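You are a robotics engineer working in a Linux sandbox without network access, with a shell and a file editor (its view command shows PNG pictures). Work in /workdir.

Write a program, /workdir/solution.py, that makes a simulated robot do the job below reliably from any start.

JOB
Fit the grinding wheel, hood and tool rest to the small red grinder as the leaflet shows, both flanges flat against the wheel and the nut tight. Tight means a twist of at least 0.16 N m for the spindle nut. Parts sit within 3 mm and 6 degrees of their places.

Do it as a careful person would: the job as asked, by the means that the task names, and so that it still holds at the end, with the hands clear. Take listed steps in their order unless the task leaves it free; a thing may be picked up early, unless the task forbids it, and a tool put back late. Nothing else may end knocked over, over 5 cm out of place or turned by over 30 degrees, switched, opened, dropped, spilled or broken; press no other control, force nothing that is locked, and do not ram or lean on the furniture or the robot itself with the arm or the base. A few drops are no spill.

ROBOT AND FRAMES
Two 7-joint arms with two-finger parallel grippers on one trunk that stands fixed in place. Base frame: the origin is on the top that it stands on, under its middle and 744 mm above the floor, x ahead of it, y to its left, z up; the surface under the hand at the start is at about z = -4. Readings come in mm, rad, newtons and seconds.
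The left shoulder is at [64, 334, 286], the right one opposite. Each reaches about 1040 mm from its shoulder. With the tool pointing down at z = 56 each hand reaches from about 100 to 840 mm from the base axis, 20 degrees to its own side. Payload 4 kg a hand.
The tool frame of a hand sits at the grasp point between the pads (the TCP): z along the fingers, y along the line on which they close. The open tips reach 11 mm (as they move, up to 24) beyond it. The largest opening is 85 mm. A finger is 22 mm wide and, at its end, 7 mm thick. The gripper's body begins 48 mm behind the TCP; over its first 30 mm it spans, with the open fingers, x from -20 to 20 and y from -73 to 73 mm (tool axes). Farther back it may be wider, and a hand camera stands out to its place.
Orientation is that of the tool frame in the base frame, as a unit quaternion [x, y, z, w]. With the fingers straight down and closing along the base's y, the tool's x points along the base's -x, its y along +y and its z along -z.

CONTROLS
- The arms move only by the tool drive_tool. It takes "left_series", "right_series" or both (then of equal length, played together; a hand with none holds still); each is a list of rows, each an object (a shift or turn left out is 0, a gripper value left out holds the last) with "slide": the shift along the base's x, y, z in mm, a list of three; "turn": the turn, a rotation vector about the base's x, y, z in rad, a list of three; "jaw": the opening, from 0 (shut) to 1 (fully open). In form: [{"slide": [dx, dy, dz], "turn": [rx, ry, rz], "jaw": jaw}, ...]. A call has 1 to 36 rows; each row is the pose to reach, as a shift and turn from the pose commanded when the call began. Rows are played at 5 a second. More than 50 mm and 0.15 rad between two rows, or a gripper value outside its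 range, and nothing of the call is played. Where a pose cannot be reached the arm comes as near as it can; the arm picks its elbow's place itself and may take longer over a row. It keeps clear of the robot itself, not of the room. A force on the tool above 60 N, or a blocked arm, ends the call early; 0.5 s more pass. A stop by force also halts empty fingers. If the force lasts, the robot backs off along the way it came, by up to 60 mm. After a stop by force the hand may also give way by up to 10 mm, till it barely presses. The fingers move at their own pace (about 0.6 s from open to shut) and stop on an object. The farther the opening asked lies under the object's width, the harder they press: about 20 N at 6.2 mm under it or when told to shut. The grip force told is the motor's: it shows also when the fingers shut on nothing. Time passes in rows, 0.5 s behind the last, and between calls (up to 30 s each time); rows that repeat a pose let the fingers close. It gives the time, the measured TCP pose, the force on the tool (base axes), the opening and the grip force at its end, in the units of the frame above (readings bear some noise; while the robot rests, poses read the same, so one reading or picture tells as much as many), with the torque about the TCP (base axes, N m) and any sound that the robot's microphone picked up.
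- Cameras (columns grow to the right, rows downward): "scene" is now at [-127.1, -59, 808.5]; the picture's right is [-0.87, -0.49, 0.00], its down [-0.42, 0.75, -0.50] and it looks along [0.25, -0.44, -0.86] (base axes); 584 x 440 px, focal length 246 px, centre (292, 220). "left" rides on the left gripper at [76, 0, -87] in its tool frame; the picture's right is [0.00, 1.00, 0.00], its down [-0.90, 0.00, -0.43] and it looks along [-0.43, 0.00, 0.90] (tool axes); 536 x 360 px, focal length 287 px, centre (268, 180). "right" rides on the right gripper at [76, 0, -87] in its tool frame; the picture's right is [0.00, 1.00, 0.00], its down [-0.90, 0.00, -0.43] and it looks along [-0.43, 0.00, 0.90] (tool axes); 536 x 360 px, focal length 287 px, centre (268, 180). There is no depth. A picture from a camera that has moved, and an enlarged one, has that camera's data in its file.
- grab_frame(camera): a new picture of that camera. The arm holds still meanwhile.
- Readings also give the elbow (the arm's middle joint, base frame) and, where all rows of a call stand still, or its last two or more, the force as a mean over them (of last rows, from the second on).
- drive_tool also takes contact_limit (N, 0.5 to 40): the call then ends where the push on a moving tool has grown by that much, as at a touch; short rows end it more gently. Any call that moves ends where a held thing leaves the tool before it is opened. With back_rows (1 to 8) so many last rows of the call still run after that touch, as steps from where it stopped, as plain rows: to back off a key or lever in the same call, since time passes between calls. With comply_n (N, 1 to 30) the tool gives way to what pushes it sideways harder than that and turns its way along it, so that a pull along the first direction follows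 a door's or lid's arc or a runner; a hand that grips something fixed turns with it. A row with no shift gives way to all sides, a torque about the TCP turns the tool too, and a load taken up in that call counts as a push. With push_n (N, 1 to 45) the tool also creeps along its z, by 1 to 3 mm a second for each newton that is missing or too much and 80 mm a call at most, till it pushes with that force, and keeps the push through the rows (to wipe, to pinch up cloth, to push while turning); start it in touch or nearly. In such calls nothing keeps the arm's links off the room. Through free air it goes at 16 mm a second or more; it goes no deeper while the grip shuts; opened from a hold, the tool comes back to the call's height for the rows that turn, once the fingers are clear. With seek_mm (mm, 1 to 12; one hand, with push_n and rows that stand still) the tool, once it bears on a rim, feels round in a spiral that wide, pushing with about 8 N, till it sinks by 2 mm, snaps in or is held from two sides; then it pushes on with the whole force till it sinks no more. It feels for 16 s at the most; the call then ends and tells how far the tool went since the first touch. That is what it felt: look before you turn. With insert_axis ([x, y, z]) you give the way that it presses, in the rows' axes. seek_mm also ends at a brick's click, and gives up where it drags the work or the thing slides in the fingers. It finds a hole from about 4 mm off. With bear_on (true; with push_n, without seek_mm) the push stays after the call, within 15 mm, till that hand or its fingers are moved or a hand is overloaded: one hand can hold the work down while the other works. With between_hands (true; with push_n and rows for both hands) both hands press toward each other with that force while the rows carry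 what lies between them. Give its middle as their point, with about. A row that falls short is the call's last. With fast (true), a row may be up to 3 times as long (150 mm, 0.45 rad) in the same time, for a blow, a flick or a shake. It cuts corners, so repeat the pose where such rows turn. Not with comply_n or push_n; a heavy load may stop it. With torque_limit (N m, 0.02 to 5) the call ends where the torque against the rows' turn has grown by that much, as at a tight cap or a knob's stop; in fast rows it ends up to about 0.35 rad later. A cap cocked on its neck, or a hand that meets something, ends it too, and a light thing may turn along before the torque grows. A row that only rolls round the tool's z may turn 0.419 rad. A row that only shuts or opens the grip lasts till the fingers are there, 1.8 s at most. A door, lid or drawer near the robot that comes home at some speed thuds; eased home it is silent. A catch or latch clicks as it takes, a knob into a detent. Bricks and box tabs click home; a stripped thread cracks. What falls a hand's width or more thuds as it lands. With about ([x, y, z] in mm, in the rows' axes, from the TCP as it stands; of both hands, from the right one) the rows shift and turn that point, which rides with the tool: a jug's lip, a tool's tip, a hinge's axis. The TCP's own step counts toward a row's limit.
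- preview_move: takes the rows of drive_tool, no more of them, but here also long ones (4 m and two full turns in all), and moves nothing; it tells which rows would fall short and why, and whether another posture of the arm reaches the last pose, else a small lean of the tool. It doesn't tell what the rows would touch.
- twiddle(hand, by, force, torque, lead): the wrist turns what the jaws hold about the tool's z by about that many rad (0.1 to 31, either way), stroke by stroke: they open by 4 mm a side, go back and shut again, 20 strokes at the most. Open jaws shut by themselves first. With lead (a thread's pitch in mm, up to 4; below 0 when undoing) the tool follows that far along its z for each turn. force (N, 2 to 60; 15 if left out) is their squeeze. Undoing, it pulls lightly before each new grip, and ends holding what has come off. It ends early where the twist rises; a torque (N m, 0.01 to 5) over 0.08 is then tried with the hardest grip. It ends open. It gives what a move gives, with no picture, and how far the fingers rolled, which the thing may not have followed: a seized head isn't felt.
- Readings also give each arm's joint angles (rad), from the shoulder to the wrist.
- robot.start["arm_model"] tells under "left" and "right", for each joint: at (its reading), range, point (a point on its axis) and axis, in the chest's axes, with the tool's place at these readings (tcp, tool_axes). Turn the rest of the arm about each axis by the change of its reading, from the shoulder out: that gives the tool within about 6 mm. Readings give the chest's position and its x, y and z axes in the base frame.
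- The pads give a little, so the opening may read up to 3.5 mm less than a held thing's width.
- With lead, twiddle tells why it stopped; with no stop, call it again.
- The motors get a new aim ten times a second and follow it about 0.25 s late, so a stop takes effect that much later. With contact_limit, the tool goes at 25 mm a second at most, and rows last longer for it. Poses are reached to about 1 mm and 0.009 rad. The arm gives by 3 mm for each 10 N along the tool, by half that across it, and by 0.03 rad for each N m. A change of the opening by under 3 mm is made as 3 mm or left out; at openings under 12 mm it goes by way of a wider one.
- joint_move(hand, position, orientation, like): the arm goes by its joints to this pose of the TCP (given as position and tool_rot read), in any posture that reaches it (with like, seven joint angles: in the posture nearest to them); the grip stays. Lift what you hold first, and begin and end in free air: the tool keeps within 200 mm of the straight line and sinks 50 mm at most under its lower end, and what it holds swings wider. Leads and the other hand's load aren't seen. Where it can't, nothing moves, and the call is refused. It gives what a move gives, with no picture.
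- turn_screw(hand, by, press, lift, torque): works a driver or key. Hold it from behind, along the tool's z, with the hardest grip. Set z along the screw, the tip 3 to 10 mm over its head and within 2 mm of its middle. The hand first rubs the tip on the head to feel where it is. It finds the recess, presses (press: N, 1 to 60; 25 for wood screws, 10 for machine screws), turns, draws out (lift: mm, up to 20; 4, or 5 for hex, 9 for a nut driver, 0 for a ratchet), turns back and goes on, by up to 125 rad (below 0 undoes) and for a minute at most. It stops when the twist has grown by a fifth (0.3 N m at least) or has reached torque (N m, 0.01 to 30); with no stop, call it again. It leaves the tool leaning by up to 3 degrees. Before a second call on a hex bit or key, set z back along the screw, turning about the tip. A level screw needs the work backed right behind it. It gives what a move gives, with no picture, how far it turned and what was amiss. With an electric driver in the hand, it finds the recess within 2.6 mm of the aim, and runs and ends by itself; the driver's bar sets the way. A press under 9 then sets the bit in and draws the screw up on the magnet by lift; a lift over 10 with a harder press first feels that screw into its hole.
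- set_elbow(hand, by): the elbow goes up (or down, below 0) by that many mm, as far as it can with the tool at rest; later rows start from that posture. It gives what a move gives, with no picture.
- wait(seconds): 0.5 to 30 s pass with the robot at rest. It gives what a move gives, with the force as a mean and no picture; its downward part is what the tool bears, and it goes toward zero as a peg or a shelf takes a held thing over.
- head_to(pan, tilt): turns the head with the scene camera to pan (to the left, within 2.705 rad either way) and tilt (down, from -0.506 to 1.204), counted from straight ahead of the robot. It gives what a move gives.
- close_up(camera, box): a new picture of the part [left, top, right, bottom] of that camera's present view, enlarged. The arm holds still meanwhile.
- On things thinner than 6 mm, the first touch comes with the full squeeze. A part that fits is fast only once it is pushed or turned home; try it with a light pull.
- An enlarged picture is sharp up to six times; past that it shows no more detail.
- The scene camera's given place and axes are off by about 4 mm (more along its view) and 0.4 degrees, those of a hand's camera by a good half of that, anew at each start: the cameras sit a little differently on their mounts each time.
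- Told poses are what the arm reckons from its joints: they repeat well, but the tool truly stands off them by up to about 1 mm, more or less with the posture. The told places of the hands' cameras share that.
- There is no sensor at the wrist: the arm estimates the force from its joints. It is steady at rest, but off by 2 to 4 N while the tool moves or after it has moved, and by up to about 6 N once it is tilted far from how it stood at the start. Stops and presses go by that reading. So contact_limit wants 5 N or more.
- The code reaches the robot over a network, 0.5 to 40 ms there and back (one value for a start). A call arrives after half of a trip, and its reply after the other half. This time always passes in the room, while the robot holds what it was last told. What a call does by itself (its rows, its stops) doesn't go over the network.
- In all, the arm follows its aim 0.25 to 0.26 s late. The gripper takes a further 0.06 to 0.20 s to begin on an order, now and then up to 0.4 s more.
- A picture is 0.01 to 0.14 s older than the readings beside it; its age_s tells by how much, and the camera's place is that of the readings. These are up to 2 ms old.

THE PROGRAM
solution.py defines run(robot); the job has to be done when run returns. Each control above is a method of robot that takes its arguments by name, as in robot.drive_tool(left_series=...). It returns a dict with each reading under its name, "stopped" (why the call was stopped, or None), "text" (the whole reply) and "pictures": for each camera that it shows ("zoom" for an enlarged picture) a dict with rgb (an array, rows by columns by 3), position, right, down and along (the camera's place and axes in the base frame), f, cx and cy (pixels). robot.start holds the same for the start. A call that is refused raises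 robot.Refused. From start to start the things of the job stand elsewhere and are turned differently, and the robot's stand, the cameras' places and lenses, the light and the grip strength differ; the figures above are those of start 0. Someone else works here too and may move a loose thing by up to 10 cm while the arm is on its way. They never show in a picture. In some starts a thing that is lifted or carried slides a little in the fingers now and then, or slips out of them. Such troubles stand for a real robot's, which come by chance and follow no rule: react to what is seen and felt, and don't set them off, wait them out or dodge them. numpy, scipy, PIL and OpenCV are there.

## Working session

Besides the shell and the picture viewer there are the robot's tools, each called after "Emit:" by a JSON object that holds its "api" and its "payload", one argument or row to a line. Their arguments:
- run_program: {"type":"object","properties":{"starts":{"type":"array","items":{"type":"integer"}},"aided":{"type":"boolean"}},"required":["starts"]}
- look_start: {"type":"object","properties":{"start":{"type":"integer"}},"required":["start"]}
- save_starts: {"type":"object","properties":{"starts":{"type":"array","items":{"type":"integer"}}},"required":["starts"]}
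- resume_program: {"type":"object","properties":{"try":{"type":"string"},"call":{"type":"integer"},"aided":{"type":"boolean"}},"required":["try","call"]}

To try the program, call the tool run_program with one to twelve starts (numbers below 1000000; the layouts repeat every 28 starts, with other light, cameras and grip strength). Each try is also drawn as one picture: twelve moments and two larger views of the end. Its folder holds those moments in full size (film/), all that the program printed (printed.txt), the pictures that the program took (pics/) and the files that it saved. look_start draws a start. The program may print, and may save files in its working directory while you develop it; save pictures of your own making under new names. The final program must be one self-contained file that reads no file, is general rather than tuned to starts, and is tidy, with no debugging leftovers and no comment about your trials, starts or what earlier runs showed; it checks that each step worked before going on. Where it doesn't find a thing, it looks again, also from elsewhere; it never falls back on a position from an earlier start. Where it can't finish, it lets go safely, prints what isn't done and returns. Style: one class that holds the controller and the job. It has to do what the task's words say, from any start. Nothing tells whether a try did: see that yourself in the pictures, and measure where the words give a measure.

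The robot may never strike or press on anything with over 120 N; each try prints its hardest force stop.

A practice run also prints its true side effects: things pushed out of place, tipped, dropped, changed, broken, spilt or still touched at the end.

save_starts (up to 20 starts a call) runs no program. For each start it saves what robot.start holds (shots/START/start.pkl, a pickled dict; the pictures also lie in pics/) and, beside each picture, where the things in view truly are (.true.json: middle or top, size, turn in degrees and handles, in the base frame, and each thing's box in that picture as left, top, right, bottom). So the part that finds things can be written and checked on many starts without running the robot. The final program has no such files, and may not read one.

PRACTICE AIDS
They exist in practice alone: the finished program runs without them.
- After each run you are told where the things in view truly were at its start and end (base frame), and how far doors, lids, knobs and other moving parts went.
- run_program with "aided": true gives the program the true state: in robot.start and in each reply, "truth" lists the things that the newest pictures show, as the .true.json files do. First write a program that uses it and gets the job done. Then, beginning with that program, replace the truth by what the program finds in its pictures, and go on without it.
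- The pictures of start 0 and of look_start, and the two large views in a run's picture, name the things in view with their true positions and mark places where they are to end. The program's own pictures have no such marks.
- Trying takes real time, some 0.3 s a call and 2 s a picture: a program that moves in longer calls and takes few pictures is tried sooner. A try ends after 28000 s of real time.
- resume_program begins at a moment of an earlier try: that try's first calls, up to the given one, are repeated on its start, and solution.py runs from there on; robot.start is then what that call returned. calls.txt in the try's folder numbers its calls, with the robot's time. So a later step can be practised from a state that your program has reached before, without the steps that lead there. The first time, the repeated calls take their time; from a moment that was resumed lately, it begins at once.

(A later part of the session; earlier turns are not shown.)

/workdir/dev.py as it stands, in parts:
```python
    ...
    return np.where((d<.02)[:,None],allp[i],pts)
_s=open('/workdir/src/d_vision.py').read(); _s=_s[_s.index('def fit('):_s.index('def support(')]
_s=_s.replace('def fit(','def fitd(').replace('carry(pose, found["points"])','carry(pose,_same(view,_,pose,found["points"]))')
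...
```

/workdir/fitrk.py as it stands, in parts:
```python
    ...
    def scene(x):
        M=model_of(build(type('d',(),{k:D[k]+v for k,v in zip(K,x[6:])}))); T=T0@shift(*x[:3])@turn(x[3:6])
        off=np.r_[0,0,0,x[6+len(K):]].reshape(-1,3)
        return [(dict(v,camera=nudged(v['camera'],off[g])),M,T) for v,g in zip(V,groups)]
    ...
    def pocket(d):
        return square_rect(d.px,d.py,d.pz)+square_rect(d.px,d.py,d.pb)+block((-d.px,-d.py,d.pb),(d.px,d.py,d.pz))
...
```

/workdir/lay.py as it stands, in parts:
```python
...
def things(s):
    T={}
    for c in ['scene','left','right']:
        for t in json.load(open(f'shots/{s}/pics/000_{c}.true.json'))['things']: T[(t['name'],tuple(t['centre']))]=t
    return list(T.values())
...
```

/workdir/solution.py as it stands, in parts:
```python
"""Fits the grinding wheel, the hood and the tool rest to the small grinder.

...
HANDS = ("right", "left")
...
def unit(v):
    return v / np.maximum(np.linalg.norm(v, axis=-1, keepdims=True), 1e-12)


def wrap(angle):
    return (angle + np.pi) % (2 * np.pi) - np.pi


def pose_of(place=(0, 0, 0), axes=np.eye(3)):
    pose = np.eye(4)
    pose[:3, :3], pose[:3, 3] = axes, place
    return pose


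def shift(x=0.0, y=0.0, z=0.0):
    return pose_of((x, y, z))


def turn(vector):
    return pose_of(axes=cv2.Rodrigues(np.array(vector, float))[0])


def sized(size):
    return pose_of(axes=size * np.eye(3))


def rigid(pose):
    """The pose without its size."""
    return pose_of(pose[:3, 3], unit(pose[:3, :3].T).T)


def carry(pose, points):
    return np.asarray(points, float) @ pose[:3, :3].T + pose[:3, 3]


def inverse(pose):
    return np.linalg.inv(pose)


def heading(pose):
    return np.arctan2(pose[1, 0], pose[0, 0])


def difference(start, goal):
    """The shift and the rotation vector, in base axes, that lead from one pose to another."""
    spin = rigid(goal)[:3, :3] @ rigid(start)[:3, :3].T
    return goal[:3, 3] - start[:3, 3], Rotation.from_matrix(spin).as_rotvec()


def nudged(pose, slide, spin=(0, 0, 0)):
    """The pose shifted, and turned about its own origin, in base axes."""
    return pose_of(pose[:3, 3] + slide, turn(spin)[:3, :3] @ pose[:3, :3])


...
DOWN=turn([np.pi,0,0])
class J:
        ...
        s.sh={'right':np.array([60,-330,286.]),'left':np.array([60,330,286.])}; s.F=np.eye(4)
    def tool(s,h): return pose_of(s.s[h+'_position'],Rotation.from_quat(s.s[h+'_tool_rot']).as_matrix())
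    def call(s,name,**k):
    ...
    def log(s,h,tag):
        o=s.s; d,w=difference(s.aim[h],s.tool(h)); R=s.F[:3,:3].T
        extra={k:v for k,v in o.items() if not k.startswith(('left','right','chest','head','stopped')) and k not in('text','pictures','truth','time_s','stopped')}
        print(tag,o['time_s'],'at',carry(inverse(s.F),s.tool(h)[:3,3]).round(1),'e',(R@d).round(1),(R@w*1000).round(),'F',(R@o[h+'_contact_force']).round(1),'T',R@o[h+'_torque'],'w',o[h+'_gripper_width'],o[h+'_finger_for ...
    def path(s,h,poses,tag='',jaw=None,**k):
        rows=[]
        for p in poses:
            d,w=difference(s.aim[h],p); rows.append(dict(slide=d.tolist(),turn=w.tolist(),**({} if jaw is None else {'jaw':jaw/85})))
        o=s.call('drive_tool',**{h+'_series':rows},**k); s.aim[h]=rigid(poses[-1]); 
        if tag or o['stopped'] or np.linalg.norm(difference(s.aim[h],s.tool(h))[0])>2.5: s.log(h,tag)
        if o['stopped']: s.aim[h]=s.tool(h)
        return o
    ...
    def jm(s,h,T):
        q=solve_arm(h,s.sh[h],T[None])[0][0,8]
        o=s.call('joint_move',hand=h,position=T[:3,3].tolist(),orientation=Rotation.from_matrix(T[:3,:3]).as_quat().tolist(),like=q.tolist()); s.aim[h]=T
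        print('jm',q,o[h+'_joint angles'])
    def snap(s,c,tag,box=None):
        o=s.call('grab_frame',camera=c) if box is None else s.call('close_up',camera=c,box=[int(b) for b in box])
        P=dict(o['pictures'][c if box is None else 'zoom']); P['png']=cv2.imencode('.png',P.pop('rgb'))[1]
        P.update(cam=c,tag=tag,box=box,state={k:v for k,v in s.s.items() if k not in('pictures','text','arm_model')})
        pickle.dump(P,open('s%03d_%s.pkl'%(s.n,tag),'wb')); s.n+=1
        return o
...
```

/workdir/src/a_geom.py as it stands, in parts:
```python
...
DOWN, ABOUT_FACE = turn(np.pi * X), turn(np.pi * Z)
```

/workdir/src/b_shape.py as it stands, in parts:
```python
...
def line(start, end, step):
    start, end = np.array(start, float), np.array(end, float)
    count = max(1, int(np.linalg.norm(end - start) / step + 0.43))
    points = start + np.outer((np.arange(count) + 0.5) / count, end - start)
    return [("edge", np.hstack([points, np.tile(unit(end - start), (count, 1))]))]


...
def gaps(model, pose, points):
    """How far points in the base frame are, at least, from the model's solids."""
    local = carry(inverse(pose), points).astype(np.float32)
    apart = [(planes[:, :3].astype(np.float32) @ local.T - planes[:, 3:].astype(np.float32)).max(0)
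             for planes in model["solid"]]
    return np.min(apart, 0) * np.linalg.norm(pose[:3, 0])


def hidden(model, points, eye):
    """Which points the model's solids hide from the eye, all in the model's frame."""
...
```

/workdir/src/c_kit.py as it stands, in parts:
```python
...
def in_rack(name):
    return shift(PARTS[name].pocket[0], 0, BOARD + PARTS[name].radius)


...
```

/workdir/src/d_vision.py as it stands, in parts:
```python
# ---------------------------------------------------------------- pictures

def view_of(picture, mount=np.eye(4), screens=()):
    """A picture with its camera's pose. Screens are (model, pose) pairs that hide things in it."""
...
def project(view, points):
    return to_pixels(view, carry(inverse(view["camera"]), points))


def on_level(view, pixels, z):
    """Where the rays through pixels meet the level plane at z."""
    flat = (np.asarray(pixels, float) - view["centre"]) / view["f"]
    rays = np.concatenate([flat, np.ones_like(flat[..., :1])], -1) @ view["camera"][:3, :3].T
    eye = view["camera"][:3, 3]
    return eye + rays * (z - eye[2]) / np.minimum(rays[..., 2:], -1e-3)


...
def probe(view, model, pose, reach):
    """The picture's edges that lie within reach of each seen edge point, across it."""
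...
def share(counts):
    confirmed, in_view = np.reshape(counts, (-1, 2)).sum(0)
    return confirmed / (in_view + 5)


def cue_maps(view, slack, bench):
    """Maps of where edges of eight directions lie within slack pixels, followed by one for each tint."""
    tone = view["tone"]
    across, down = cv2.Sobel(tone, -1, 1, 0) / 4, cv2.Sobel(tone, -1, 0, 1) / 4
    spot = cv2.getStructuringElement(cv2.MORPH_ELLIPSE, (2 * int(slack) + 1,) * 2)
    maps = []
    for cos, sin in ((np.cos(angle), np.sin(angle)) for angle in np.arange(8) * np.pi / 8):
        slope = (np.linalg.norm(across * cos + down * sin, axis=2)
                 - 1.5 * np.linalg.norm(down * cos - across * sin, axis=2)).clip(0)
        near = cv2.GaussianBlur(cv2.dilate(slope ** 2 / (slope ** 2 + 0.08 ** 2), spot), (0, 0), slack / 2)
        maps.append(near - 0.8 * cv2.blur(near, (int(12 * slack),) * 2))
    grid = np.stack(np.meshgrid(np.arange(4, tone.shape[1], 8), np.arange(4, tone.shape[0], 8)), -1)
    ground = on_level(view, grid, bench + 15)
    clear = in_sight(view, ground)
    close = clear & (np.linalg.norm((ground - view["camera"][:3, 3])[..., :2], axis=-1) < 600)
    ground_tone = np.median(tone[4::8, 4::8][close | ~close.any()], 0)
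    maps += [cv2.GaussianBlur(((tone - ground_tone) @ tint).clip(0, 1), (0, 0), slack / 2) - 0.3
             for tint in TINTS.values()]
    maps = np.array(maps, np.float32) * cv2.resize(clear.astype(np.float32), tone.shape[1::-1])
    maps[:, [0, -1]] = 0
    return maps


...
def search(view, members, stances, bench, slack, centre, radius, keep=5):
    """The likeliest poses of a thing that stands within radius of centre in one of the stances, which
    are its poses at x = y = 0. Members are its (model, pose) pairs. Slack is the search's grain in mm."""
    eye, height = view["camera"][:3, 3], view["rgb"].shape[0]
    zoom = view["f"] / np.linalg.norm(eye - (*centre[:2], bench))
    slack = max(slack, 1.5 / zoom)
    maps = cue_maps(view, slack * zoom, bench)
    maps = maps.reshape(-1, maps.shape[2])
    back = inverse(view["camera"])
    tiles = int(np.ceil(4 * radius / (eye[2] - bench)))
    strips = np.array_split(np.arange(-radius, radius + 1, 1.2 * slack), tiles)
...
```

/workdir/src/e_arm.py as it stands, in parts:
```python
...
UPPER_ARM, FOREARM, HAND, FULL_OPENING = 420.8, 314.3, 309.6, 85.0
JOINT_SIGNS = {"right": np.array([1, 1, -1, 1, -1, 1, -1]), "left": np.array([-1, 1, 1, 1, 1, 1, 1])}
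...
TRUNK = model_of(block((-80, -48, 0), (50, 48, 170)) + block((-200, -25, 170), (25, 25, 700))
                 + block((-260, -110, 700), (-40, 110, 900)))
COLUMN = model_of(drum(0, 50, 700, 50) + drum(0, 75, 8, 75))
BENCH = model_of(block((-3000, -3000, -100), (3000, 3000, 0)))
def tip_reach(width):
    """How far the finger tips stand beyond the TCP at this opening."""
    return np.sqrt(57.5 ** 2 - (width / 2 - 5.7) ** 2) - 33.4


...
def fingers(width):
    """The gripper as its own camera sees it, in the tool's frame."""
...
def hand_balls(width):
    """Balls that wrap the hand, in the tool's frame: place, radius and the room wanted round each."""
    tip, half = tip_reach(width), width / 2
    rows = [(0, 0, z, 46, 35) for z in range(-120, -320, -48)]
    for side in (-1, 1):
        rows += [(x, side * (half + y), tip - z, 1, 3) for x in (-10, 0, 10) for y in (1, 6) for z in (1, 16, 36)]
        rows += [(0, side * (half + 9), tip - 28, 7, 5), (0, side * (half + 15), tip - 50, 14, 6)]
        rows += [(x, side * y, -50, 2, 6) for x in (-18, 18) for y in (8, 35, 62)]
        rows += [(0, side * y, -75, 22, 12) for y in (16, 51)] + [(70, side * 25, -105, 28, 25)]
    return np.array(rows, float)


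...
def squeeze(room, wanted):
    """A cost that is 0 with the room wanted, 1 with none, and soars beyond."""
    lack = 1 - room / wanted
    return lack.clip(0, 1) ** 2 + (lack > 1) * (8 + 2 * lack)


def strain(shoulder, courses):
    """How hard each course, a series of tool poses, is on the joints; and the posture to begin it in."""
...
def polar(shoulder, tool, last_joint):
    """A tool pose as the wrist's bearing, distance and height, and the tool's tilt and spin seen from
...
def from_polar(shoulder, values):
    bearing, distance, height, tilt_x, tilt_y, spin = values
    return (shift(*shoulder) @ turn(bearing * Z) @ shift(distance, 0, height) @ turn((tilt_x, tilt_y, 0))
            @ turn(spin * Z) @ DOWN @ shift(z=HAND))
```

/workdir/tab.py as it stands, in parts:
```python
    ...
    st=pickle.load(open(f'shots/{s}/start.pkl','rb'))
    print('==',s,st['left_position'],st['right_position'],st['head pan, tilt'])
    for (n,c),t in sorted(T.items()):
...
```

```bash
cd /workdir && python - <<'E'
p='/workdir/src/d_vision.py'; s=open(p).read()
s=s.replace('''def cue_maps(''','''def refine(views, members, pose, spread, blurs, axes=np.eye(3)):
    """Fits the pose of a thing whose members are (model, pose) pairs. The spread is that of its shift and
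    its turn along the axes, and of its size. Returns the share of its edges that is confirmed, and the pose."""
    def placed(values):
        return nudged(pose, axes @ values[:3], axes @ values[3:6]) @ sized(1 + values[6])

    values, counts = fit(lambda trial: [(view, model, placed(trial) @ local)
                                        for view in views for model, local in members],
                         np.maximum(spread, 1e-7), blurs)
    return share(counts), placed(values)


def cue_maps(''').replace("Members are its (model, pose) pairs. Slack","Slack")
open(p,'w').write(s)
p='/workdir/src/e_arm.py'; s=open(p).read()
s=s.replace('''        rows += [(x, side * (half + y), tip - z, 1, 3) for x in (-10, 0, 10) for y in (1, 6) for z in (1, 16, 36)]
''','''        rows += [(x * wide, side * (half + y), tip - z, 1, 2.5)
                 for x in (-1, 0, 1) for y in (1, 6) for wide, z in ((8, 1), (10, 6), (10, 20), (10, 36))]
''')
open(p,'w').write(s)
E
cat > src/f_grasp.py <<'E'
# ---------------------------------------------------------------- ways to hold the parts

Grasp = collections.namedtuple("Grasp", "tool width cost")
Plan = collections.namedtuple("Plan", "cost hand grasp part roll")
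ROLLS = (0, -0.15, 0.15, -0.3, 0.3, -0.5, 0.5, -0.75, 0.75)


def grasps(name, size):
    """Ways to hold a part, with the tool's pose given in the part's frame."""
    part = PARTS[name]

    def pinch(tips, cost, width=part.width):
        return Grasp(tips @ DOWN @ shift(z=-tip_reach(width * size)), width * size, cost)

    if name == "wheel":
        return [pinch(shift(z=30 * size) @ turn(side * np.pi / 2 * Z), 0) for side in (-1, 1)]
    if name == "hood":
        return [pinch(turn(-angle * X) @ shift(z=71 * size) @ turn((angle + lean) * X) @ shift(z=-15)
                      @ turn(side * np.pi / 2 * Z), 1.05 - angle + lean ** 2 + 0.8 * (side < 0))
                for angle in (1.05, 0.65, 0.25) for lean in ROLLS if abs(angle + lean) < 1.25 for side in (-1, 1)]
    if name == "tool rest":
        return [pinch(shift(z=-4) @ turn(quarter * np.pi / 2 * Z) @ turn(lean * Y) @ shift(z=-11),
                      cost + lean ** 2, 48 if quarter % 2 else 32)
                for quarter, cost in enumerate((0.5, 0.5, 0.5, 0)) for lean in ROLLS]
    depth = min((BOARD + part.radius - part.pocket[3]) * size - 2.4, 8)
    return [pinch(shift(x=out) @ turn(lean * Y) @ shift(z=-over), 0.03 * out + 2 * lean ** 2 + 1 - over / depth)
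            for out in (0, 3, 6, 9) for lean in (0, -0.2, 0.2, -0.4, 0.4) for over in (depth, 0.7 * depth)]


def likenesses(name):
    """Turns that leave a part looking the same, as far as a hand may follow them."""
    if name not in STACK:
        return [np.eye(4)]
    flips = [np.eye(4)] if "flange" in name else [np.eye(4), ABOUT_FACE]
    return [flip @ turn(roll * X) for flip in flips for roll in ROLLS]


E
cat > src/g_job.py <<'E'
# ---------------------------------------------------------------- the job

COMPASS = np.array([(np.cos(angle), np.sin(angle)) for angle in np.arange(16) * np.pi / 8])
COARSE, FINE = (5, 3, 2, 1.2, 0.7, 0.4), (2, 1.3, 0.8, 0.5, 0.3, 0.15)
ALONE = np.eye(4)
IMPOSSIBLE = 9


class Trouble(Exception):
    """A step did not work."""


class Fitter:
    """Drives the robot, keeps track of where things are, and does the job."""

    def __init__(self, robot):
        self.robot, self.state = robot, robot.start
        self.hand, self.parked, self.held = HANDS[0], set(), None
        self.aim = {hand: self.tool(hand) for hand in HANDS}
        self.shoulder = {hand: np.array([*robot.start["arm_model"][hand]["point"][0][:2], 0])
                         + robot.start["chest position"] for hand in HANDS}
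        self.home = {hand: polar(self.shoulder[hand], self.aim[hand], 0)[0] for hand in HANDS}
        self.lens = {hand: inverse(self.aim[hand]) @ view_of(robot.start["pictures"][hand])["camera"]
                     for hand in HANDS}
        self.mount = {camera: np.eye(4) for camera in (*HANDS, "scene")}
        self.size, self.bench = 1.0, -4.0
        self.things = {"bench": (BENCH, shift(z=self.bench)), "trunk": (TRUNK, np.eye(4))}
        self.open_room = np.zeros(len(COMPASS))
        for hand in HANDS:
            self.things[hand] = (COLUMN, shift(*self.shoulder[hand][:2]) @ turn(-np.pi / 2 * Y))
            self.note_open([self.shoulder[hand], self.aim[hand][:3, 3], -200 * X])

    # ------------------------------------------------------------ moving

    def call(self, control, **arguments):
        try:
            reply = getattr(self.robot, control)(**arguments)
        except self.robot.Refused as refusal:
            raise Trouble(f"{control} was refused: {refusal}") from refusal
        if "right_position" in reply:
            self.state = reply
        return reply

    def tool(self, hand=None):
        hand = hand or self.hand
        return pose_of(self.state[hand + "_position"], Rotation.from_quat(self.state[hand + "_tool_rot"]).as_matrix())

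    def reading(self, name):
        return np.array(self.state[f"{self.hand}_{name}"])

    def lag(self):
        """The shift and turn by which the tool stands off its aim."""
        return difference(self.aim[self.hand], self.tool())

    def play(self, poses, opening=None, **options):
        """Drives the working hand through the poses."""
        jaw = {} if opening is None else {"jaw": float(min(opening / FULL_OPENING, 1))}
        for first in range(0, len(poses), 36):
            steps = [difference(self.aim[self.hand], pose) for pose in poses[first:first + 36]]
            rows = [{"slide": slide.tolist(), "turn": spin.tolist(), **jaw} for slide, spin in steps]
            stopped = self.call("drive_tool", **{self.hand + "_series": rows}, **options)["stopped"]
            self.aim[self.hand] = self.tool() if stopped else nudged(self.aim[self.hand], *steps[-1])
            if stopped:
                raise Trouble(stopped)

    def move(self, goal, step=40, **options):
        """Drives the working hand to the goal in a straight line."""
        start = self.aim[self.hand]
        slide, spin = difference(start, goal)
        count = int(max(np.linalg.norm(slide) / step, np.linalg.norm(spin) / 0.14)) + 1
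        self.play([nudged(start, slide * k / count, spin * k / count) for k in range(1, count + 1)], **options)

    def slide(self, way, **options):
        self.move(nudged(self.aim[self.hand], way), **options)

    def jaw(self, opening):
        self.play([self.aim[self.hand]], opening)

    def by_joints(self, goal, joints):
        stopped = self.call("joint_move", hand=self.hand, position=goal[:3, 3].tolist(),
                            orientation=Rotation.from_matrix(goal[:3, :3]).as_quat().tolist(),
                            like=(joints * JOINT_SIGNS[self.hand]).tolist())["stopped"]
        self.aim[self.hand] = self.tool() if stopped else goal
        if stopped:
            raise Trouble(stopped)

    def posture(self, course):
        """Joint angles for the first pose of a course, with the upper arm not rolled over."""
        joints = strain(self.shoulder[self.hand], np.array([course]))[1][0]
        if abs(joints[2]) > np.pi / 2:
            joints[:3] = wrap(joints[0] + np.pi), -joints[1], wrap(joints[2] + np.pi)
        return joints

    def travel(self, course, opening=None):
        """Takes the working hand up, round its shoulder and down to the first pose of a course."""
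        shoulder, goal, joints = self.shoulder[self.hand], course[0], self.posture(course)
        last_joint = self.reading("joint angles")[6] * JOINT_SIGNS[self.hand][6]
        ends = [(self.aim[self.hand], last_joint), (goal, joints[6])]

        def arc(level, hump, sag, count):
            start, end = (polar(shoulder, shift(z=max(level - pose[2, 3], 0)) @ pose, last) for pose, last in ends)
            values, bow = np.linspace(start, end, count), np.sin(np.linspace(0, np.pi, count))
            values[:, 1] *= 1 - sag * bow
            values[:, 2] += hump * bow
            return [from_polar(shoulder, row) for row in values]

        shapes = np.array(list(itertools.product(np.arange(80, 481, 50), (0, 130), (0, 0.25, -0.3))))
        arcs = np.array([arc(*shape, 14) for shape in shapes])
        balls = np.vstack([hand_balls(FULL_OPENING), self.load_balls()]) + (0, 0, 0, 8, 20)
        crowding = self.crowding(arcs, balls)
        stretch = strain(shoulder, arcs.reshape(-1, 1, 4, 4))[0].reshape(len(arcs), -1)
        shape = shapes[np.argmin(crowding.max(1) + crowding.mean(1) + 0.3 * stretch.mean(1)
                                 + np.abs(shapes) @ (0.001, 0.001, 0.2))]
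        steps = np.linalg.norm([difference(*pair) for pair in itertools.pairwise(arc(*shape, 21))], axis=2)
        poses = arc(*shape, int(20 * (steps / (42, 0.135)).max()) + 2)
        self.move(poses[0])
        self.play(poses[1:], opening)
        self.arrive(self.posture([poses[-1], *course]))
        self.move(goal)
        self.arrive(joints)

    def arrive(self, joints):
        """Finishes by the joints a move through free air that fell short."""
        slide, spin = self.lag()
        if np.linalg.norm(slide) > 2.2 or np.linalg.norm(spin) > 0.03:
            self.by_joints(self.aim[self.hand], joints)

    def park(self):
        """Folds the working arm up over its column, on the side where it began."""
        base = shift(*self.shoulder[self.hand]) @ turn(self.home[self.hand] * Z)
        if self.parked or self.aim[self.hand][2, 3] < 300:
            self.travel([base @ shift(360, 0, 120) @ DOWN])
        self.by_joints(base @ shift(z=UPPER_ARM) @ turn(0.3 * Y) @ shift(z=FOREARM) @ turn(1.8 * Y)
                       @ shift(z=HAND) @ ABOUT_FACE, np.array([self.home[self.hand], 0, 0, 0.3, 0, 1.8, 0]))
        self.parked.add(self.hand)

    def use(self, hand):
        """Makes this hand the working one, with the other out of the way."""
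        if hand != self.hand and self.hand not in self.parked:
            self.park()
        self.hand = hand
        if hand in self.parked:
            ready = shift(*self.shoulder[hand]) @ turn(self.home[hand] * Z) @ shift(360, 0, 120) @ DOWN
            self.by_joints(ready, self.posture([ready]))
            self.parked.remove(hand)

    # ------------------------------------------------------------ keeping clear

    def note_open(self, points):
        """Widens the part of the room that is known to be free of walls."""
        self.open_room = np.maximum(self.open_room, (np.array(points)[:, :2] @ COMPASS.T).max(0) + 110)

    def load_balls(self):
        if not self.held:
            return np.zeros((0, 5))
        name, pose = self.held
        points = carry(pose @ sized(self.size), PARTS[name].model["edge"][::9, :3])
        return np.column_stack([points, np.tile((2, 5), (len(points), 1))])

    def crowding(self, tools, balls, skip=()):
        """A cost for each tool pose, by how near the balls that it carries come to anything."""
        points = balls[:, :3] @ np.swapaxes(tools[..., :3, :3], -1, -2) + tools[..., None, :3, 3]
        room = np.min([gaps(*thing, points.reshape(-1, 3)) for name, thing in self.things.items()
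                       if name not in skip], 0).reshape(points.shape[:-1]) - balls[:, 3]
        beyond = ((points[..., :2] @ COMPASS.T - self.open_room).max(-1) + balls[:, 3]).clip(0)
        return (squeeze(room, balls[:, 4]) + (beyond / 80) ** 2).max(-1)

    def effort(self, courses, widths, skip=()):
        """The cost of each course for each hand, with the fingers at these openings."""
        courses = np.array(courses)
        balls = np.unique(np.vstack([hand_balls(width) for width in widths]), axis=0)
        crowding = self.crowding(courses, balls, skip).max(1)
        return np.array([strain(self.shoulder[hand], courses)[0] + crowding for hand in HANDS])

    def choose(self, costs):
        """Takes up the hand with the cheapest option, and returns that option's number."""
        costs = costs + [[0.4 * (hand in self.parked)] for hand in HANDS]
        side, option = np.unravel_index(costs.argmin(), costs.shape)
        if costs[side, option] > IMPOSSIBLE:
            raise Trouble("neither hand gets there")
        self.use(HANDS[side])
        return option

    # ------------------------------------------------------------ looking

    def picture(self, camera=None, box=None):
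        camera = camera or self.hand
        screens = [thing for name, thing in self.things.items() if name != "bench"]
        if camera in HANDS:
            screens.append((fingers(self.state[camera + "_gripper_width"]), self.tool(camera)))
        if box is None:
            picture = self.call("grab_frame", camera=camera)["pictures"][camera]
        else:
            picture = self.call("close_up", camera=camera, box=box)["pictures"]["zoom"]
        return dict(view_of(picture, self.mount[camera], screens), source=camera)

    def enlarge(self, view, points, margin):
        """A close-up, from where the view was taken, of these points and margin mm round them."""
        frame = np.array(view["rgb"].shape[1::-1])
        pixels = project(view, points)
        margin *= view["f"] / np.linalg.norm(np.mean(points, 0) - view["camera"][:3, 3])
        low, high = (pixels.min(0) - margin).clip(0, frame), (pixels.max(0) + margin).clip(0, frame)
        extent = frame * np.clip(((high - low) / frame).max(), 0.2, 1)
        corner = ((low + high - extent) / 2).clip(0, frame - extent)
        return self.picture(view["source"], [int(edge) for edge in (*corner, *(corner + extent))])

    def calibrate(self):
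        """Finds how the working hand's camera sits on its mount, from where it sees the fingers."""
        shots = []
        for opening, box in ((30, [148, 160, 388, 320]), (FULL_OPENING, None)):
            self.jaw(opening)
            view = dict(self.picture(box=box), screens=())
            shots.append((view, fingers(float(self.reading("gripper_width"))), self.tool()))

        def mount(values):
            return shift(*values[:3]) @ shift(z=110) @ turn(values[3:]) @ shift(z=-110)

        def attempt(guess):
            values, counts = fit(lambda trial: [(dict(view, camera=view["camera"] @ guess @ mount(trial)), *rest)
                                                for view, *rest in shots], (3, 3, 4, 0.002, 0.002, 0.004), (3, *FINE))
            return share(counts), guess @ mount(values)

        guesses = [shift(0, down, along) for down in (-2, 2) for along in (-5, 0, 5)]
        self.mount[self.hand] = self.mount[self.hand] @ best_of(map(attempt, guesses))[1]

    def look_at(self, target, distance, earlier=(), lowest=0):
        """Brings a hand camera to where it sees the target, away from the earlier views if it can."""
        ways = [(0, 0)] + list(itertools.product((0.3, 0.6), np.arange(8) * np.pi / 4))
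        cameras = np.array([shift(*target) @ turn(bearing * Z) @ turn(tilt * Y) @ shift(z=distance)
                            @ turn(spin * Z) @ DOWN @ turn(-0.08 * X)
                            for tilt, bearing in ways for spin in np.arange(12) * np.pi / 6])
        eyes, tools = cameras[:, :3, 3], cameras @ inverse(self.lens[self.hand])
        round_it = target + 0.25 * distance * np.column_stack([COMPASS, np.zeros(len(COMPASS))])
        tall = [thing for name, thing in self.things.items() if name in (*HANDS, "trunk") or "leaflet" in name]
        unseen = np.repeat([np.any([hidden(model, carry(inverse(pose), round_it), carry(inverse(pose), eye))
                                    for model, pose in tall], 0).mean() for eye in eyes[::12]], 12)
        costs = self.effort(tools[:, None], [FULL_OPENING]) + 3 * unseen + 3 * (1 - unit(eyes - target)[:, 2])
        costs += 1 + tools[:, 2, 2] + ((lowest - tools[:, 2, 3]).clip(0) / 15) ** 2
        costs += [0.1 * np.linalg.norm(tools[:, :3, 0] - self.aim[hand][:3, 0], axis=1) for hand in HANDS]
        for view in earlier:
            costs += 2 * np.exp(-(np.linalg.norm(eyes - view["camera"][:3, 3], axis=1) / (0.5 * distance)) ** 2)
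        self.travel([tools[self.choose(costs)]], FULL_OPENING)
        return self.picture()

    def members(self, name):
        if name == "rack":
            return [(RACK, ALONE)] + [(PARTS[part].model, in_rack(part)) for part in self.racked]
        return [({"grinder": GRINDER, "leaflet": LEAFLET}.get(name) or PARTS[name].model, ALONE)]

    def stances(self, name):
        """The ways a thing may stand on the bench, and the grain of a search for it."""
        lifts, turns, slack = {
            "grinder": ([shift(z=SPINDLE_HEIGHT) @ shift(x=75)], 72, 6),
            "leaflet": ([sized(0.95), sized(1.04)], 72, 10),
            "rack": ([ALONE], 90, 5),
            "hood": ([shift(0, -25, 62)], 48, 4),
            "tool rest": ([shift(z=57)], 32, 2.5)}[name]
        return [shift(z=self.bench) @ turn(2 * np.pi * k / turns * Z) @ sized(self.size) @ lift
                for k in range(turns) for lift in lifts], slack

    def spot(self, name, view, centre, radius):
        """Searches a view for a thing and checks each likely place in a close-up. Yields what holds."""
        members, (stances, slack) = self.members(name), self.stances(name)
        spread = (5, 5, 3 if name == "tool rest" else 0.5, *[0.02 * (name == "hood")] * 2, 0.1,
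                  0.03 * (name in ("grinder", "leaflet")))
        guesses = search(view, members, stances, self.bench, slack, centre, radius)
        fits = [refine([view], members, pose, spread, (1.5 * slack, slack, *COARSE[1:4])) for _, pose in guesses]
        for confirmed, pose in sorted(fits, key=lambda entry: -entry[0]):
            if confirmed > 0.2:
                zoom = self.enlarge(view, carry(pose, members[0][0]["edge"][:, :3]), 20)
                confirmed, pose = refine([zoom], members, pose, spread, COARSE[1:])
                if confirmed > 0.4:
                    yield pose

    def note(self, name, pose):
        """Records where a thing is, and with it the things that go with it."""
        model = self.members(name)[0][0]
        self.things[name] = (model, pose)
        self.note_open(carry(pose, model["edge"][:, :3]))
        if name == "rack":
            self.things.update({part: (PARTS[part].model, pose @ in_rack(part)) for part in self.racked})
        if name == "grinder":
            self.size = np.linalg.norm(pose[:3, 0])
            self.bench = pose[2, 3] - SPINDLE_HEIGHT * self.size
            self.things["bench"] = (BENCH, shift(z=self.bench))

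    def find(self, name, places):
        """Looks for a thing round each of the places in turn."""
        self.things.pop(name, None)
        views = []
        for place in places:
            centre = np.array([*place[:2], self.bench + 30])
            try:
                views.append(self.look_at(centre, 440, views, lowest=self.bench + 330))
            except Trouble:
                continue
            for pose in self.spot(name, views[-1], centre, 330):
                return self.note(name, pose)
        raise Trouble(f"the {name} is not to be found")

    def find_leaflets(self):
        pan = self.state["head pan, tilt"][0]
        for swing in (0.7, 0):
            self.call("head_to", pan=0.7 * pan + swing, tilt=0.75)
            view = self.picture("scene")
            for pose in self.spot("leaflet", view, on_level(view, view["centre"], 150), 520):
                if all(np.linalg.norm(pose[:3, 3] - other[:3, 3]) > 300
                       for name, (_, other) in self.things.items() if "leaflet" in name):
                    self.things[f"leaflet {len(self.things)}"] = (dict(LEAFLET), pose)
                    self.note_open(carry(pose, [(-130, 0, 0), (130, 0, 0)]))

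    def measure_grinder(self):
        """Measures the grinder's place and the kit's size from three sides."""
        views = []
        for _ in range(3):
            pose = self.things["grinder"][1]
            views.append(self.look_at(carry(pose, (10, 0, -20)), 250, views[::2]))
            views.append(self.enlarge(views[-1], carry(pose, [(-30, 0, 0), (SPINDLE_END, 0, 0)]), 30))
            confirmed, pose = refine(views, [(GRINDER, ALONE)], pose, (3, 3, 2, 0, 0, 0.03, 0.02), (3, *FINE))
            self.note("grinder", pose)
        if confirmed < 0.35:
            raise Trouble("the grinder does not look as it should")

    def at_grinder(self, x=0.0, y=0.0, z=0.0):
        """The pose of a place on the grinder that is given at the kit's nominal size."""
        return rigid(self.things["grinder"][1] @ shift(x, y, z))

    def round_grinder(self, side):
        """Places to look at, first those on this side along the spindle."""
        return [self.at_grinder(side * x - 40, y)[:3, 3]
                for x, y in ((310, 20), (310, 20), (-310, 20), (560, 0), (0, 200), (0, -200), (-560, 0), (310, 20))]

    def survey(self):
        """Folds the arms out of the way and finds the things of the job."""
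        head = view_of(self.robot.start["pictures"]["scene"])
        gaze = on_level(head, head["centre"], self.bench)
        for self.hand in HANDS:
            self.calibrate()
            self.parked.clear()
            self.park()
        self.parked.update(HANDS)
        self.find_leaflets()
        self.find("grinder", [gaze, gaze] + [(300, y) for y in (0, -400, 400, -650, 650)])
        self.measure_grinder()
        self.racked = list(STACK)
        for name, side in (("hood", -1), ("tool rest", -1), ("rack", 1)):
            self.find(name, self.round_grinder(side))

    def work(self):
        self.survey()


def run(robot):
    Fitter(robot).work()
E
python - <<'E'
p='/workdir/src/d_vision.py'; s=open(p).read()
s=s.replace('''def refine(''','''def best_of(results):
    return max(results, key=lambda result: result[0])


def refine(''')
open(p,'w').write(s)
E
cat > hook.py <<'E'


# ---- dev hook
import pickle, time, traceback, sys
np.set_printoptions(suppress=True, precision=1, linewidth=200)
_log = open('log.txt', 'w'); _F = {'n': 0, 'self': None, 'last': None}
def P(*a):
    print('%4d %5.0f' % (len(_F.get('rec', [])), _F['self'].state['time_s'] if _F['self'] else 0), *a, file=_log, flush=True)
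def _ps(T): return '%s y%.1f t%.1f k%.3f' % (T[:3, 3], np.degrees(heading(T)), np.degrees(np.arccos(rigid(T)[2, 2].clip(-1, 1))), np.linalg.norm(T[:3, 0]))
def _overlay(view, items, k=1.0):
    im = np.ascontiguousarray((255 * (view['rgb'][:, :, ::-1] / 255.) ** .8).astype(np.uint8))
    for model, pose in items:
        f = probe(view, model, pose, .5)
        if not f: continue
        ok = (f['weights'] * (np.abs(f['offsets']) < max(1, .25 * f['zoom']))).max(1)
        for p, o in zip(f['pixels'], ok):
            cv2.circle(im, tuple(((p - .5) * 16).astype(int).tolist()), 14, (0, 255, 0) if o > .4 else (255, 0, 255), -1, cv2.LINE_AA, 4)
    return cv2.resize(im, (536, 360))
_fit = fit
def fit(scene, spread, blurs):
    values, counts = _fit(scene, spread, blurs)
    S = scene(values); V = {}
    for v, m, p in S: V.setdefault(id(v['rgb']), (v, []))[1].append((m, p))
    fr = sys._getframe(1)
    while fr.f_code.co_name not in vars(Fitter): fr = fr.f_back
    tag = fr.f_code.co_name + '_' + str(fr.f_locals.get('name', '')).replace(' ', '')
    _F['n'] += 1
    cv2.imwrite('o%03d_%s.jpg' % (_F['n'], tag), np.hstack([_overlay(*x) for x in list(V.values())[-2:]]))
    P('  fit', _F['n'], tag, 'share %.2f' % share(counts), int(counts[:, 1].sum()), _ps(S[0][2]), 'f%d' % S[-1][0]['f'], np.where(np.asarray(spread) < .14, 1000, 1) * values)
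    return values, counts
_search = search
def search(*a, **k):
    t = time.process_time(); r = _search(*a, **k); P('  search %.1fs' % (time.process_time() - t), ['%.2f' % s for s, _ in r]); return r
_NAMES = {'collar': 'spacer collar', 'inner flange': 'wheel flange', 'outer flange': 'wheel flange', 'bush': 'reducing bush', 'wheel': 'grinding wheel', 'nut': 'spindle nut', 'hood': 'wheel hood', 'tool rest': 'tool rest', 'rack': 'wheel rack', 'leaflet': 'leaflet', 'holder': 'peg holder'}
_MID = {'inner flange': (-2.5, 0, 0), 'outer flange': (2.5, 0, 0), 'hood': (0, 23.3, 9.7), 'tool rest': (0, 0, -24.1), 'rack': (0, 0, 16), 'leaflet': (0, 0, 132.5), 'holder': (0, 0, 17)}
def _cmp(self, name, pose):
    key = 'leaflet' if 'leaflet' in name else name
    T = [t for t in _F.get('truth', []) if t['name'] == _NAMES.get(key)]
    if not T: return ''
    c = carry(pose, _MID.get(key, (0, 0, 0))); t = min(T, key=lambda t: np.linalg.norm(c - t['centre']))
    return 'ERR %s true %s yaw %s tilt %s' % (c - t['centre'], t['centre'], t['yaw'], t['tilt'])
def _wrap(name, after=None):
    f = getattr(Fitter, name, None)
    if f is None: return
    def g(self, *a, **k):
        _F['self'] = self
        try: r = f(self, *a, **k)
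        except Trouble as e:
            P('!!', name, e); raise
        if after: after(self, r, *a, **k)
        return r
    setattr(Fitter, name, g)
def _call(self, r, control, **k):
    _F.setdefault('rec', []).append((control, k, {a: ({c: {x: y for x, y in p.items() if x != 'rgb'} for c, p in b.items()} if a == 'pictures' else b) for a, b in r.items()}))
    if r.get('truth'):
        names = {t['name'] for t in r['truth']}
        _F['truth'] = [t for t in _F.get('truth', []) if t['name'] not in names or t['name'] == 'leaflet' and t not in r['truth']] + r['truth']
    ex = [l for l in r['text'].split('\n') if not l.startswith(('left', 'right', 'chest', 'head', 'time'))]
    if ex and control in ('drive_tool', 'joint_move', 'wait'): P('  text', control, ex)
_wrap('call', _call)
_wrap('note', lambda s, r, name, pose: P('note', name, _ps(pose), _cmp(s, name, pose)))
_wrap('find_leaflets', lambda s, r: [P('note', n, _ps(p), _cmp(s, n, p)) for n, (_, p) in s.things.items() if 'leaflet' in n])
_wrap('by_joints', lambda s, r, g, j: P('  jm', s.hand, sys._getframe(2).f_code.co_name, g[:3, 3], j, s.reading('joint angles') * JOINT_SIGNS[s.hand]))
_wrap('travel', lambda s, r, c, *a, **k: P('  travel', s.hand, c[0][:3, 3], 'tilt %.2f' % np.arccos(-c[0][2, 2].clip(-1, 1)), s.reading('joint angles') * JOINT_SIGNS[s.hand], 'plan', s.posture(c)))
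_run = run
def run(robot):
    t = time.process_time()
    try: _run(robot)
    except Exception:
        P(traceback.format_exc()); print(traceback.format_exc()[-300:])
    P('cpu %.0f' % (time.process_time() - t))
    pickle.dump(({a: ({c: {x: y for x, y in p.items() if x != 'rgb'} for c, p in b.items()} if a == 'pictures' else b) for a, b in robot.start.items()}, _F.get('rec')), open('rec.pkl', 'wb'))
E
cat > mk.sh <<'E'
#!/bin/bash
cd /workdir; if [ "$1" = final ]; then cat src/[a-z]_*.py > solution.py; else cat src/[a-z]_*.py hook.py $1 > solution.py; fi; python -m py_compile solution.py && (python -m pyflakes solution.py 2>/dev/null | head; wc -l solution.py)
E
chmod +x mk.sh; ./mk.sh; python --version
```

```text
1066 solution.py
Python 3.13.15
```

Emit:
{"api": "run_program", "payload": {
  "starts": [0,9],
  "aided": true
}}

```text
start 0: the program ran to its end; ended at 80 s after 50 calls; force stops 0; side effects: none; picture: runs/018_start0/film.png
truly, at the start (base frame, mm): wheel flange middle [112.0, -633.0, 28.0], turned 147.0 degrees; grinding wheel middle [9.0, -794.0, 66.0], turned -33.0 degrees; wheel flange middle [60.0, -714.0, 28.0], turned -33.0 degrees; tool rest middle [340.0, -305.0, 24.0], turned 15.0 degrees; wheel hood middle [125.0, -164.0, 65.0], turned -79.0 degrees; spindle nut middle [38.0, -749.0, 21.0], turned -33.0 degrees; leaflet middle [504.0, -497.0, 126.0], turned -100.0 degrees; burnt clutch shoe middle [369.0, 4.0, 6.0], turned -88.0 degrees; burnt clutch shoe middle [375.0, 79.0, 6.0], turned -95.0 degrees; relined clutch shoe middle [382.0, 152.0, 5.0], turned -108.0 degrees; relined clutch shoe middle [224.0, 15.0, 5.0], turned -99.0 degrees; relined clutch shoe middle [230.0, 89.0, 5.0], turned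 -90.0 degrees; knurled nut middle [397.0, 223.0, 2.0], turned -95.0 degrees
truly, at the end (base frame, mm): spacer collar middle [135.0, -598.0, 16.0], turned -33.0 degrees; wheel flange middle [112.0, -633.0, 28.0], turned 147.0 degrees; reducing bush middle [88.0, -672.0, 15.0], turned -33.0 degrees; grinding wheel middle [9.0, -794.0, 66.0], turned -33.0 degrees; wheel flange middle [60.0, -714.0, 28.0], turned -33.0 degrees; tool rest middle [340.0, -305.0, 24.0], turned 15.0 degrees; wheel hood middle [125.0, -164.0, 65.0], turned -79.0 degrees; spindle nut middle [38.0, -749.0, 21.0], turned -33.0 degrees; leaflet middle [504.0, -497.0, 126.0], turned -100.0 degrees; wheel rack middle [69.0, -700.0, 11.0], turned -123.0 degrees

start 9: the program ran to its end; ended at 73 s after 51 calls; force stops 0; side effects: none; picture: runs/018_start9/film.png
truly, at the start (base frame, mm): wheel flange middle [189.0, -35.0, 27.0], turned 152.0 degrees; grinding wheel middle [103.0, -200.0, 63.0], turned -28.0 degrees; tool rest middle [566.0, 298.0, 23.0], turned 112.0 degrees; wheel hood middle [499.0, 482.0, 63.0], turned -159.0 degrees; spindle nut middle [127.0, -154.0, 20.0], turned -28.0 degrees; peg holder middle [471.0, 409.0, 11.0], turned -159.0 degrees; leaflet middle [547.0, 23.0, 118.0], turned -122.0 degrees; relined clutch shoe middle [595.0, 548.0, 5.0], turned -135.0 degrees
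truly, at the end (base frame, mm): spacer collar middle [208.0, 0.0, 15.0], turned -28.0 degrees; wheel flange middle [189.0, -35.0, 27.0], turned 152.0 degrees; reducing bush middle [168.0, -75.0, 14.0], turned -28.0 degrees; grinding wheel middle [103.0, -200.0, 63.0], turned -28.0 degrees; wheel flange middle [145.0, -119.0, 27.0], turned -28.0 degrees; tool rest middle [566.0, 298.0, 23.0], turned 112.0 degrees; wheel hood middle [499.0, 482.0, 63.0], turned -159.0 degrees; spindle nut middle [127.0, -154.0, 20.0], turned -28.0 degrees; wheel rack middle [153.0, -104.0, 10.0], turned -118.0 degrees
```

```bash
cd /workdir; cut -c1-150 runs/018_start0/log.txt | grep -v "fit.*share 0.[01]"; grep -E "note|!!|cpu" runs/018_start9/log.txt
```

```text
   4     3   fit 1 calibrate_ share 0.89 338 [ 461.  -490.4  335.8] y180.0 t179.9 k1.000 f286 [-0.7  2.9  7.4  0.7 -0.3  5.8]
   4     3   fit 2 calibrate_ share 0.89 338 [ 461.  -490.4  335.8] y180.0 t179.9 k1.000 f286 [-0.7  2.9  2.4  0.7 -0.3  5.8]
   4     3   fit 3 calibrate_ share 0.89 338 [ 461.  -490.4  335.8] y180.0 t179.9 k1.000 f286 [-0.7  2.9 -2.6  0.7 -0.3  5.8]
   4     3   fit 4 calibrate_ share 0.89 338 [ 461.  -490.4  335.8] y180.0 t179.9 k1.000 f286 [-0.7 -1.1  7.4  0.7 -0.3  5.8]
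   4     3   fit 5 calibrate_ share 0.89 338 [ 461.  -490.4  335.8] y180.0 t179.9 k1.000 f286 [-0.7 -1.1  2.4  0.7 -0.3  5.8]
   4     3   fit 6 calibrate_ share 0.89 338 [ 461.  -490.4  335.8] y180.0 t179.9 k1.000 f286 [-0.7 -1.1 -2.6  0.7 -0.3  5.8]
   5    11   jm right park [ 394.2 -464.1  850.7] [-0.4  0.   0.   0.3  0.   1.8  0. ] [-0.1 -0.  -0.3  0.3  0.   1.8 -0. ]
   9    13   fit 7 calibrate_ share 0.86 338 [459.4 -18.8 374.9] y180.0 t179.9 k1.000 f286 [-1.3  2.3  5.1 -0.   1.4 -4.8]
   9    13   fit 8 calibrate_ share 0.86 338 [459.4 -18.8 374.9] y180.0 t179.9 k1.000 f286 [-1.3  2.3  0.1 -0.   1.4 -4.8]
   9    13   fit 9 calibrate_ share 0.86 338 [459.4 -18.8 374.9] y180.0 t179.9 k1.000 f286 [-1.3  2.3 -4.9 -0.   1.4 -4.8]
   9    13   fit 10 calibrate_ share 0.86 338 [459.4 -18.8 374.9] y180.0 t179.9 k1.000 f286 [-1.3 -1.7  5.1 -0.   1.5 -4.8]
   9    13   fit 11 calibrate_ share 0.86 338 [459.4 -18.8 374.9] y180.0 t179.9 k1.000 f286 [-1.3 -1.7  0.1 -0.   1.4 -4.8]
   9    13   fit 12 calibrate_ share 0.86 338 [459.4 -18.8 374.9] y180.0 t179.9 k1.000 f286 [-1.3 -1.7 -4.9 -0.1  1.4 -4.8]
  10    21   jm left park [331.1  92.9 850.7] [-0.7  0.   0.   0.3  0.   1.8  0. ] [-0.8 -0.   0.1  0.3 -0.   1.8  0. ]
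  12    23   search 1.4s ['0.00', '0.00', '0.00', '0.00', '0.00']
  14    26   search 1.3s ['0.00', '0.00', '0.00', '0.00', '0.00']
  15    31   jm right use [ 394.1 -464.   405.9] [-0.4  0.1 -0.   1.4 -0.   1.6  0. ] [-0.3  0.1 -0.1  1.4  0.   1.6 -0. ]
  18    34   travel right [ 182.8 -436.9  349.2] tilt 0.33 [-0.4 -0.4  0.2  2.1 -0.3  1.5  0.8] plan [-0.1 -0.4  0.   2.1 -0.3  1.5  0.9]
  19    34   search 2.4s ['0.58', '0.31', '0.28', '0.21', '0.21']
  19    34   fit 23 spot_grinder share 0.66 602 [ 220.8 -493.    95. ] y-94.8 t0.0 k0.961 f286 [  0.1   2.4  -0.   -0.   -0.    3.1 -39.4]
  19    34   fit 24 spot_grinder share 0.38 578 [ 215.6 -554.5   95. ] y85.3 t0.0 k0.960 f286 [  3.4   0.3  -0.    0.   -0.    4.6 -40.2]
  19    34   fit 25 spot_grinder share 0.25 640 [ 214.3 -480.8   94.9] y-85.5 t0.0 k0.920 f286 [  2.8  -7.9  -0.1  -0.    0.  -96.  -79.8]
  19    34   fit 26 spot_grinder share 0.30 275 [-174.8 -311.9   95. ] y-144.8 t0.0 k0.900 f286 [ -6.2  -8.6  -0.   -0.    0.  -83.5 -99.7]
  20    34   fit 28 spot_grinder share 0.70 601 [ 220.7 -492.8   95. ] y-94.9 t0.0 k0.962 f414 [-0.1  0.2  0.  -0.  -0.  -1.3  1.1]
  20    34 note grinder [ 220.7 -492.8   95. ] y-94.9 t0.0 k0.962 
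  23    40   travel right [ 221.9 -504.7  222.1] tilt 0.06 [-0.3 -0.1 -0.5  2.3 -0.1  0.9  0.1] plan [-0.8 -0.1  0.   2.3  0.   0.9 -0. ]
  25    40   fit 29 measure_grinder_ share 0.71 1015 [ 221.7 -492.9   94.7] y-94.8 t0.0 k0.959 f688 [ 1.  -0.2 -0.3  0.   0.   1.  -2.8]
  25    40 note grinder [ 221.7 -492.9   94.7] y-94.8 t0.0 k0.959 
  28    46   travel right [ 174.8 -502.3  214.4] tilt 0.24 [-0.8 -0.2 -0.4  2.4  0.2  0.9  1.8] plan [-1.3 -0.2  0.   2.4  0.3  0.9  1.6]
  30    46   fit 30 measure_grinder_ share 0.75 1861 [ 221.4 -492.5   93.4] y-94.8 t0.0 k0.964 f809 [-0.3  0.4 -1.3  0.   0.   0.9  5.2]
  30    46 note grinder [ 221.4 -492.5   93.4] y-94.8 t0.0 k0.964 
  33    56   travel right [ 220.9 -456.   213. ] tilt 0.24 [ 0.8 -0.4 -0.8  2.4 -0.6  1.1 -1.3] plan [-0.3 -0.2  0.   2.4 -0.3  0.9 -1.7]
  35    56   fit 31 measure_grinder_ share 0.67 2649 [ 221.7 -492.6   93.4] y-94.7 t0.0 k0.963 f633 [ 0.2 -0.1  0.  -0.  -0.   0.9 -1.2]
  35    56 note grinder [ 221.7 -492.6   93.4] y-94.7 t0.0 k0.963 
  38    61   travel right [ 268.9 -198.7  358.8] tilt 0.36 [ 0.9 -0.3 -0.5  2.   0.2  1.3 -1.2] plan [ 0.1 -0.2  0.   2.   0.4  1.4 -1.5]
  39    61   search 2.0s ['0.68', '0.57', '0.34', '0.31', '0.31']
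  39    61   fit 32 spot_hood share 0.73 183 [ 116.6 -166.4   58. ] y101.0 t0.7 k0.963 f286 [ 0.4  2.1  0.2  6.6  9.9 61.4  0. ]
  39    61   fit 33 spot_hood share 0.85 222 [ 103.9 -169.    58. ] y-78.7 t0.4 k0.963 f286 [  1.3   4.    0.2   5.1   4.9 -65.2   0. ]
  39    61   fit 34 spot_hood share 0.35 229 [ 140.2 -160.3   57.7] y-80.2 t2.5 k0.963 f286 [  4.    3.1  -0.2  26.9  34.6 -89.7  -0. ]
  39    61   fit 36 spot_hood share 0.36 149 [ 400.9 -386.3   57.9] y-140.4 t2.9 k0.963 f286 [ -0.7  -1.4   0.1 -48.6  11.4 -93.9   0. ]
  40    61   fit 37 spot_hood share 0.82 222 [ 104.  -169.3   57.9] y-78.5 t0.1 k0.963 f1031 [ 0.  -0.2 -0.1 -3.8 -2.9  3.8 -0. ]
  40    61 note hood [ 104.  -169.3   57.9] y-78.5 t0.1 k0.963 ERR [ 1.  -0.8  2.2] true [125.0, -164.0, 65.0] yaw -79.0 tilt 2
  43    65   travel right [ 268.9 -198.7  358.8] tilt 0.36 [ 0.9 -0.3 -0.5  2.   0.2  1.3 -1.2] plan [ 0.1 -0.2  0.   2.   0.4  1.4 -1.5]
  44    65   search 1.6s ['0.71', '0.68', '0.59', '0.58', '0.56']
  44    65   fit 38 spot_toolrest share 0.69 214 [ 339.  -303.6   53. ] y16.0 t0.0 k0.963 f286 [-1.6 -1.2  0.  -0.   0.  82.9 -0. ]
  44    65   fit 39 spot_toolrest share 0.54 234 [ 338.8 -302.2   51.9] y-161.7 t0.0 k0.963 f286 [  1.1   0.1  -1.1  -0.   -0.  122.4  -0. ]
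  44    65   fit 40 spot_toolrest share 0.58 214 [ 229.4 -238.1   51.3] y100.8 t0.0 k0.963 f286 [-0.3 -1.7 -1.7 -0.   0.  -8.4 -0. ]
  44    65   fit 41 spot_toolrest share 0.45 201 [ 294.7 -434.8   61.6] y84.9 t0.0 k0.963 f286 [ -1.    5.6   8.7  -0.   -0.  -89.2   0. ]
  44    65   fit 42 spot_toolrest share 0.44 191 [ 223.2 -245.    62.3] y6.8 t0.0 k0.963 f286 [  2.6   3.4   9.3  -0.    0.  -77.    0. ]
  45    65   fit 43 spot_toolrest share 0.64 214 [ 339.4 -304.7   47.6] y15.3 t0.0 k0.963 f1433 [  0.4  -1.1  -5.4   0.    0.  -12.7  -0. ]
  45    65 note tool rest [ 339.4 -304.7   47.6] y15.3 t0.0 k0.963 ERR [-0.6  0.3  0.4] true [340.0, -305.0, 24.0] yaw 15.0 tilt 0
  48    76   travel right [ 254.2 -636.1  338. ] tilt 0.57 [ 0.   0.1 -0.6  1.8 -0.5  1.3  2.2] plan [-0.5  0.1  0.   1.8 -0.6  1.3  2.3]
  49    76   search 3.3s ['0.60', '0.51', '0.34', '0.29', '0.28']
  49    76   fit 44 spot_rack share 0.59 1280 [  70.7 -698.8   -0.8] y-122.8 t0.0 k0.963 f286 [ 1.3  0.4  1.1 -0.  -0.  21.   0. ]
  49    76   fit 45 spot_rack share 0.36 1332 [ 104.6 -644.2   -5.7] y57.6 t0.0 k0.963 f286 [-0.8  1.  -3.8  0.  -0.  28.5 -0. ]
  49    76   fit 46 spot_rack share 0.21 1320 [ 117.5 -615.2   -1.9] y-117.5 t0.0 k0.963 f286 [-5.9  0.  -0.   0.  -0.  43.4 -0. ]
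  49    76   fit 48 spot_rack share 0.30 1321 [ 107.9 -640.1   -1.4] y-122.8 t0.0 k0.963 f286 [  2.6  -0.8   0.5  -0.   -0.  -49.1   0. ]
  50    76   fit 49 spot_rack share 0.66 1281 [  70.5 -698.8   -0.6] y-122.8 t0.0 k0.963 f505 [-0.2  0.1  0.1 -0.  -0.   0.3  0. ]
  50    76 note rack [  70.5 -698.8   -0.6] y-122.8 t0.0 k0.963 ERR [1.5 1.2 3.8] true [69.0, -700.0, 11.0] yaw -123.0 tilt 0
  50    76 cpu 16
  20    34 note grinder [297.2 137.5  94.9] y-130.4 t0.0 k0.924 
  25    39 note grinder [296.8 138.2  94.8] y-130.5 t0.0 k0.921 
  30    43 note grinder [296.8 138.5  89. ] y-130.6 t0.0 k0.945 
  35    50 note grinder [297.  138.5  89.7] y-130.6 t0.0 k0.940 
  40    56 note hood [492.2 502.1  54.7] y-158.8 t2.1 k0.940 ERR [0.9 0.  1.6] true [499.0, 482.0, 63.0] yaw -159.0 tilt 2
  46    60 note tool rest [568.6 299.4  42.7] y112.5 t0.0 k0.940 ERR [ 2.6  1.4 -2.9] true [566.0, 298.0, 23.0] yaw 112.0 tilt 0
  51    68 note rack [ 154.8 -105.4   -2.3] y-117.4 t0.0 k0.940 ERR [ 1.8 -1.4  2.8] true [153.0, -104.0, 10.0] yaw -118.0 tilt 0
  51    68 cpu 16
```

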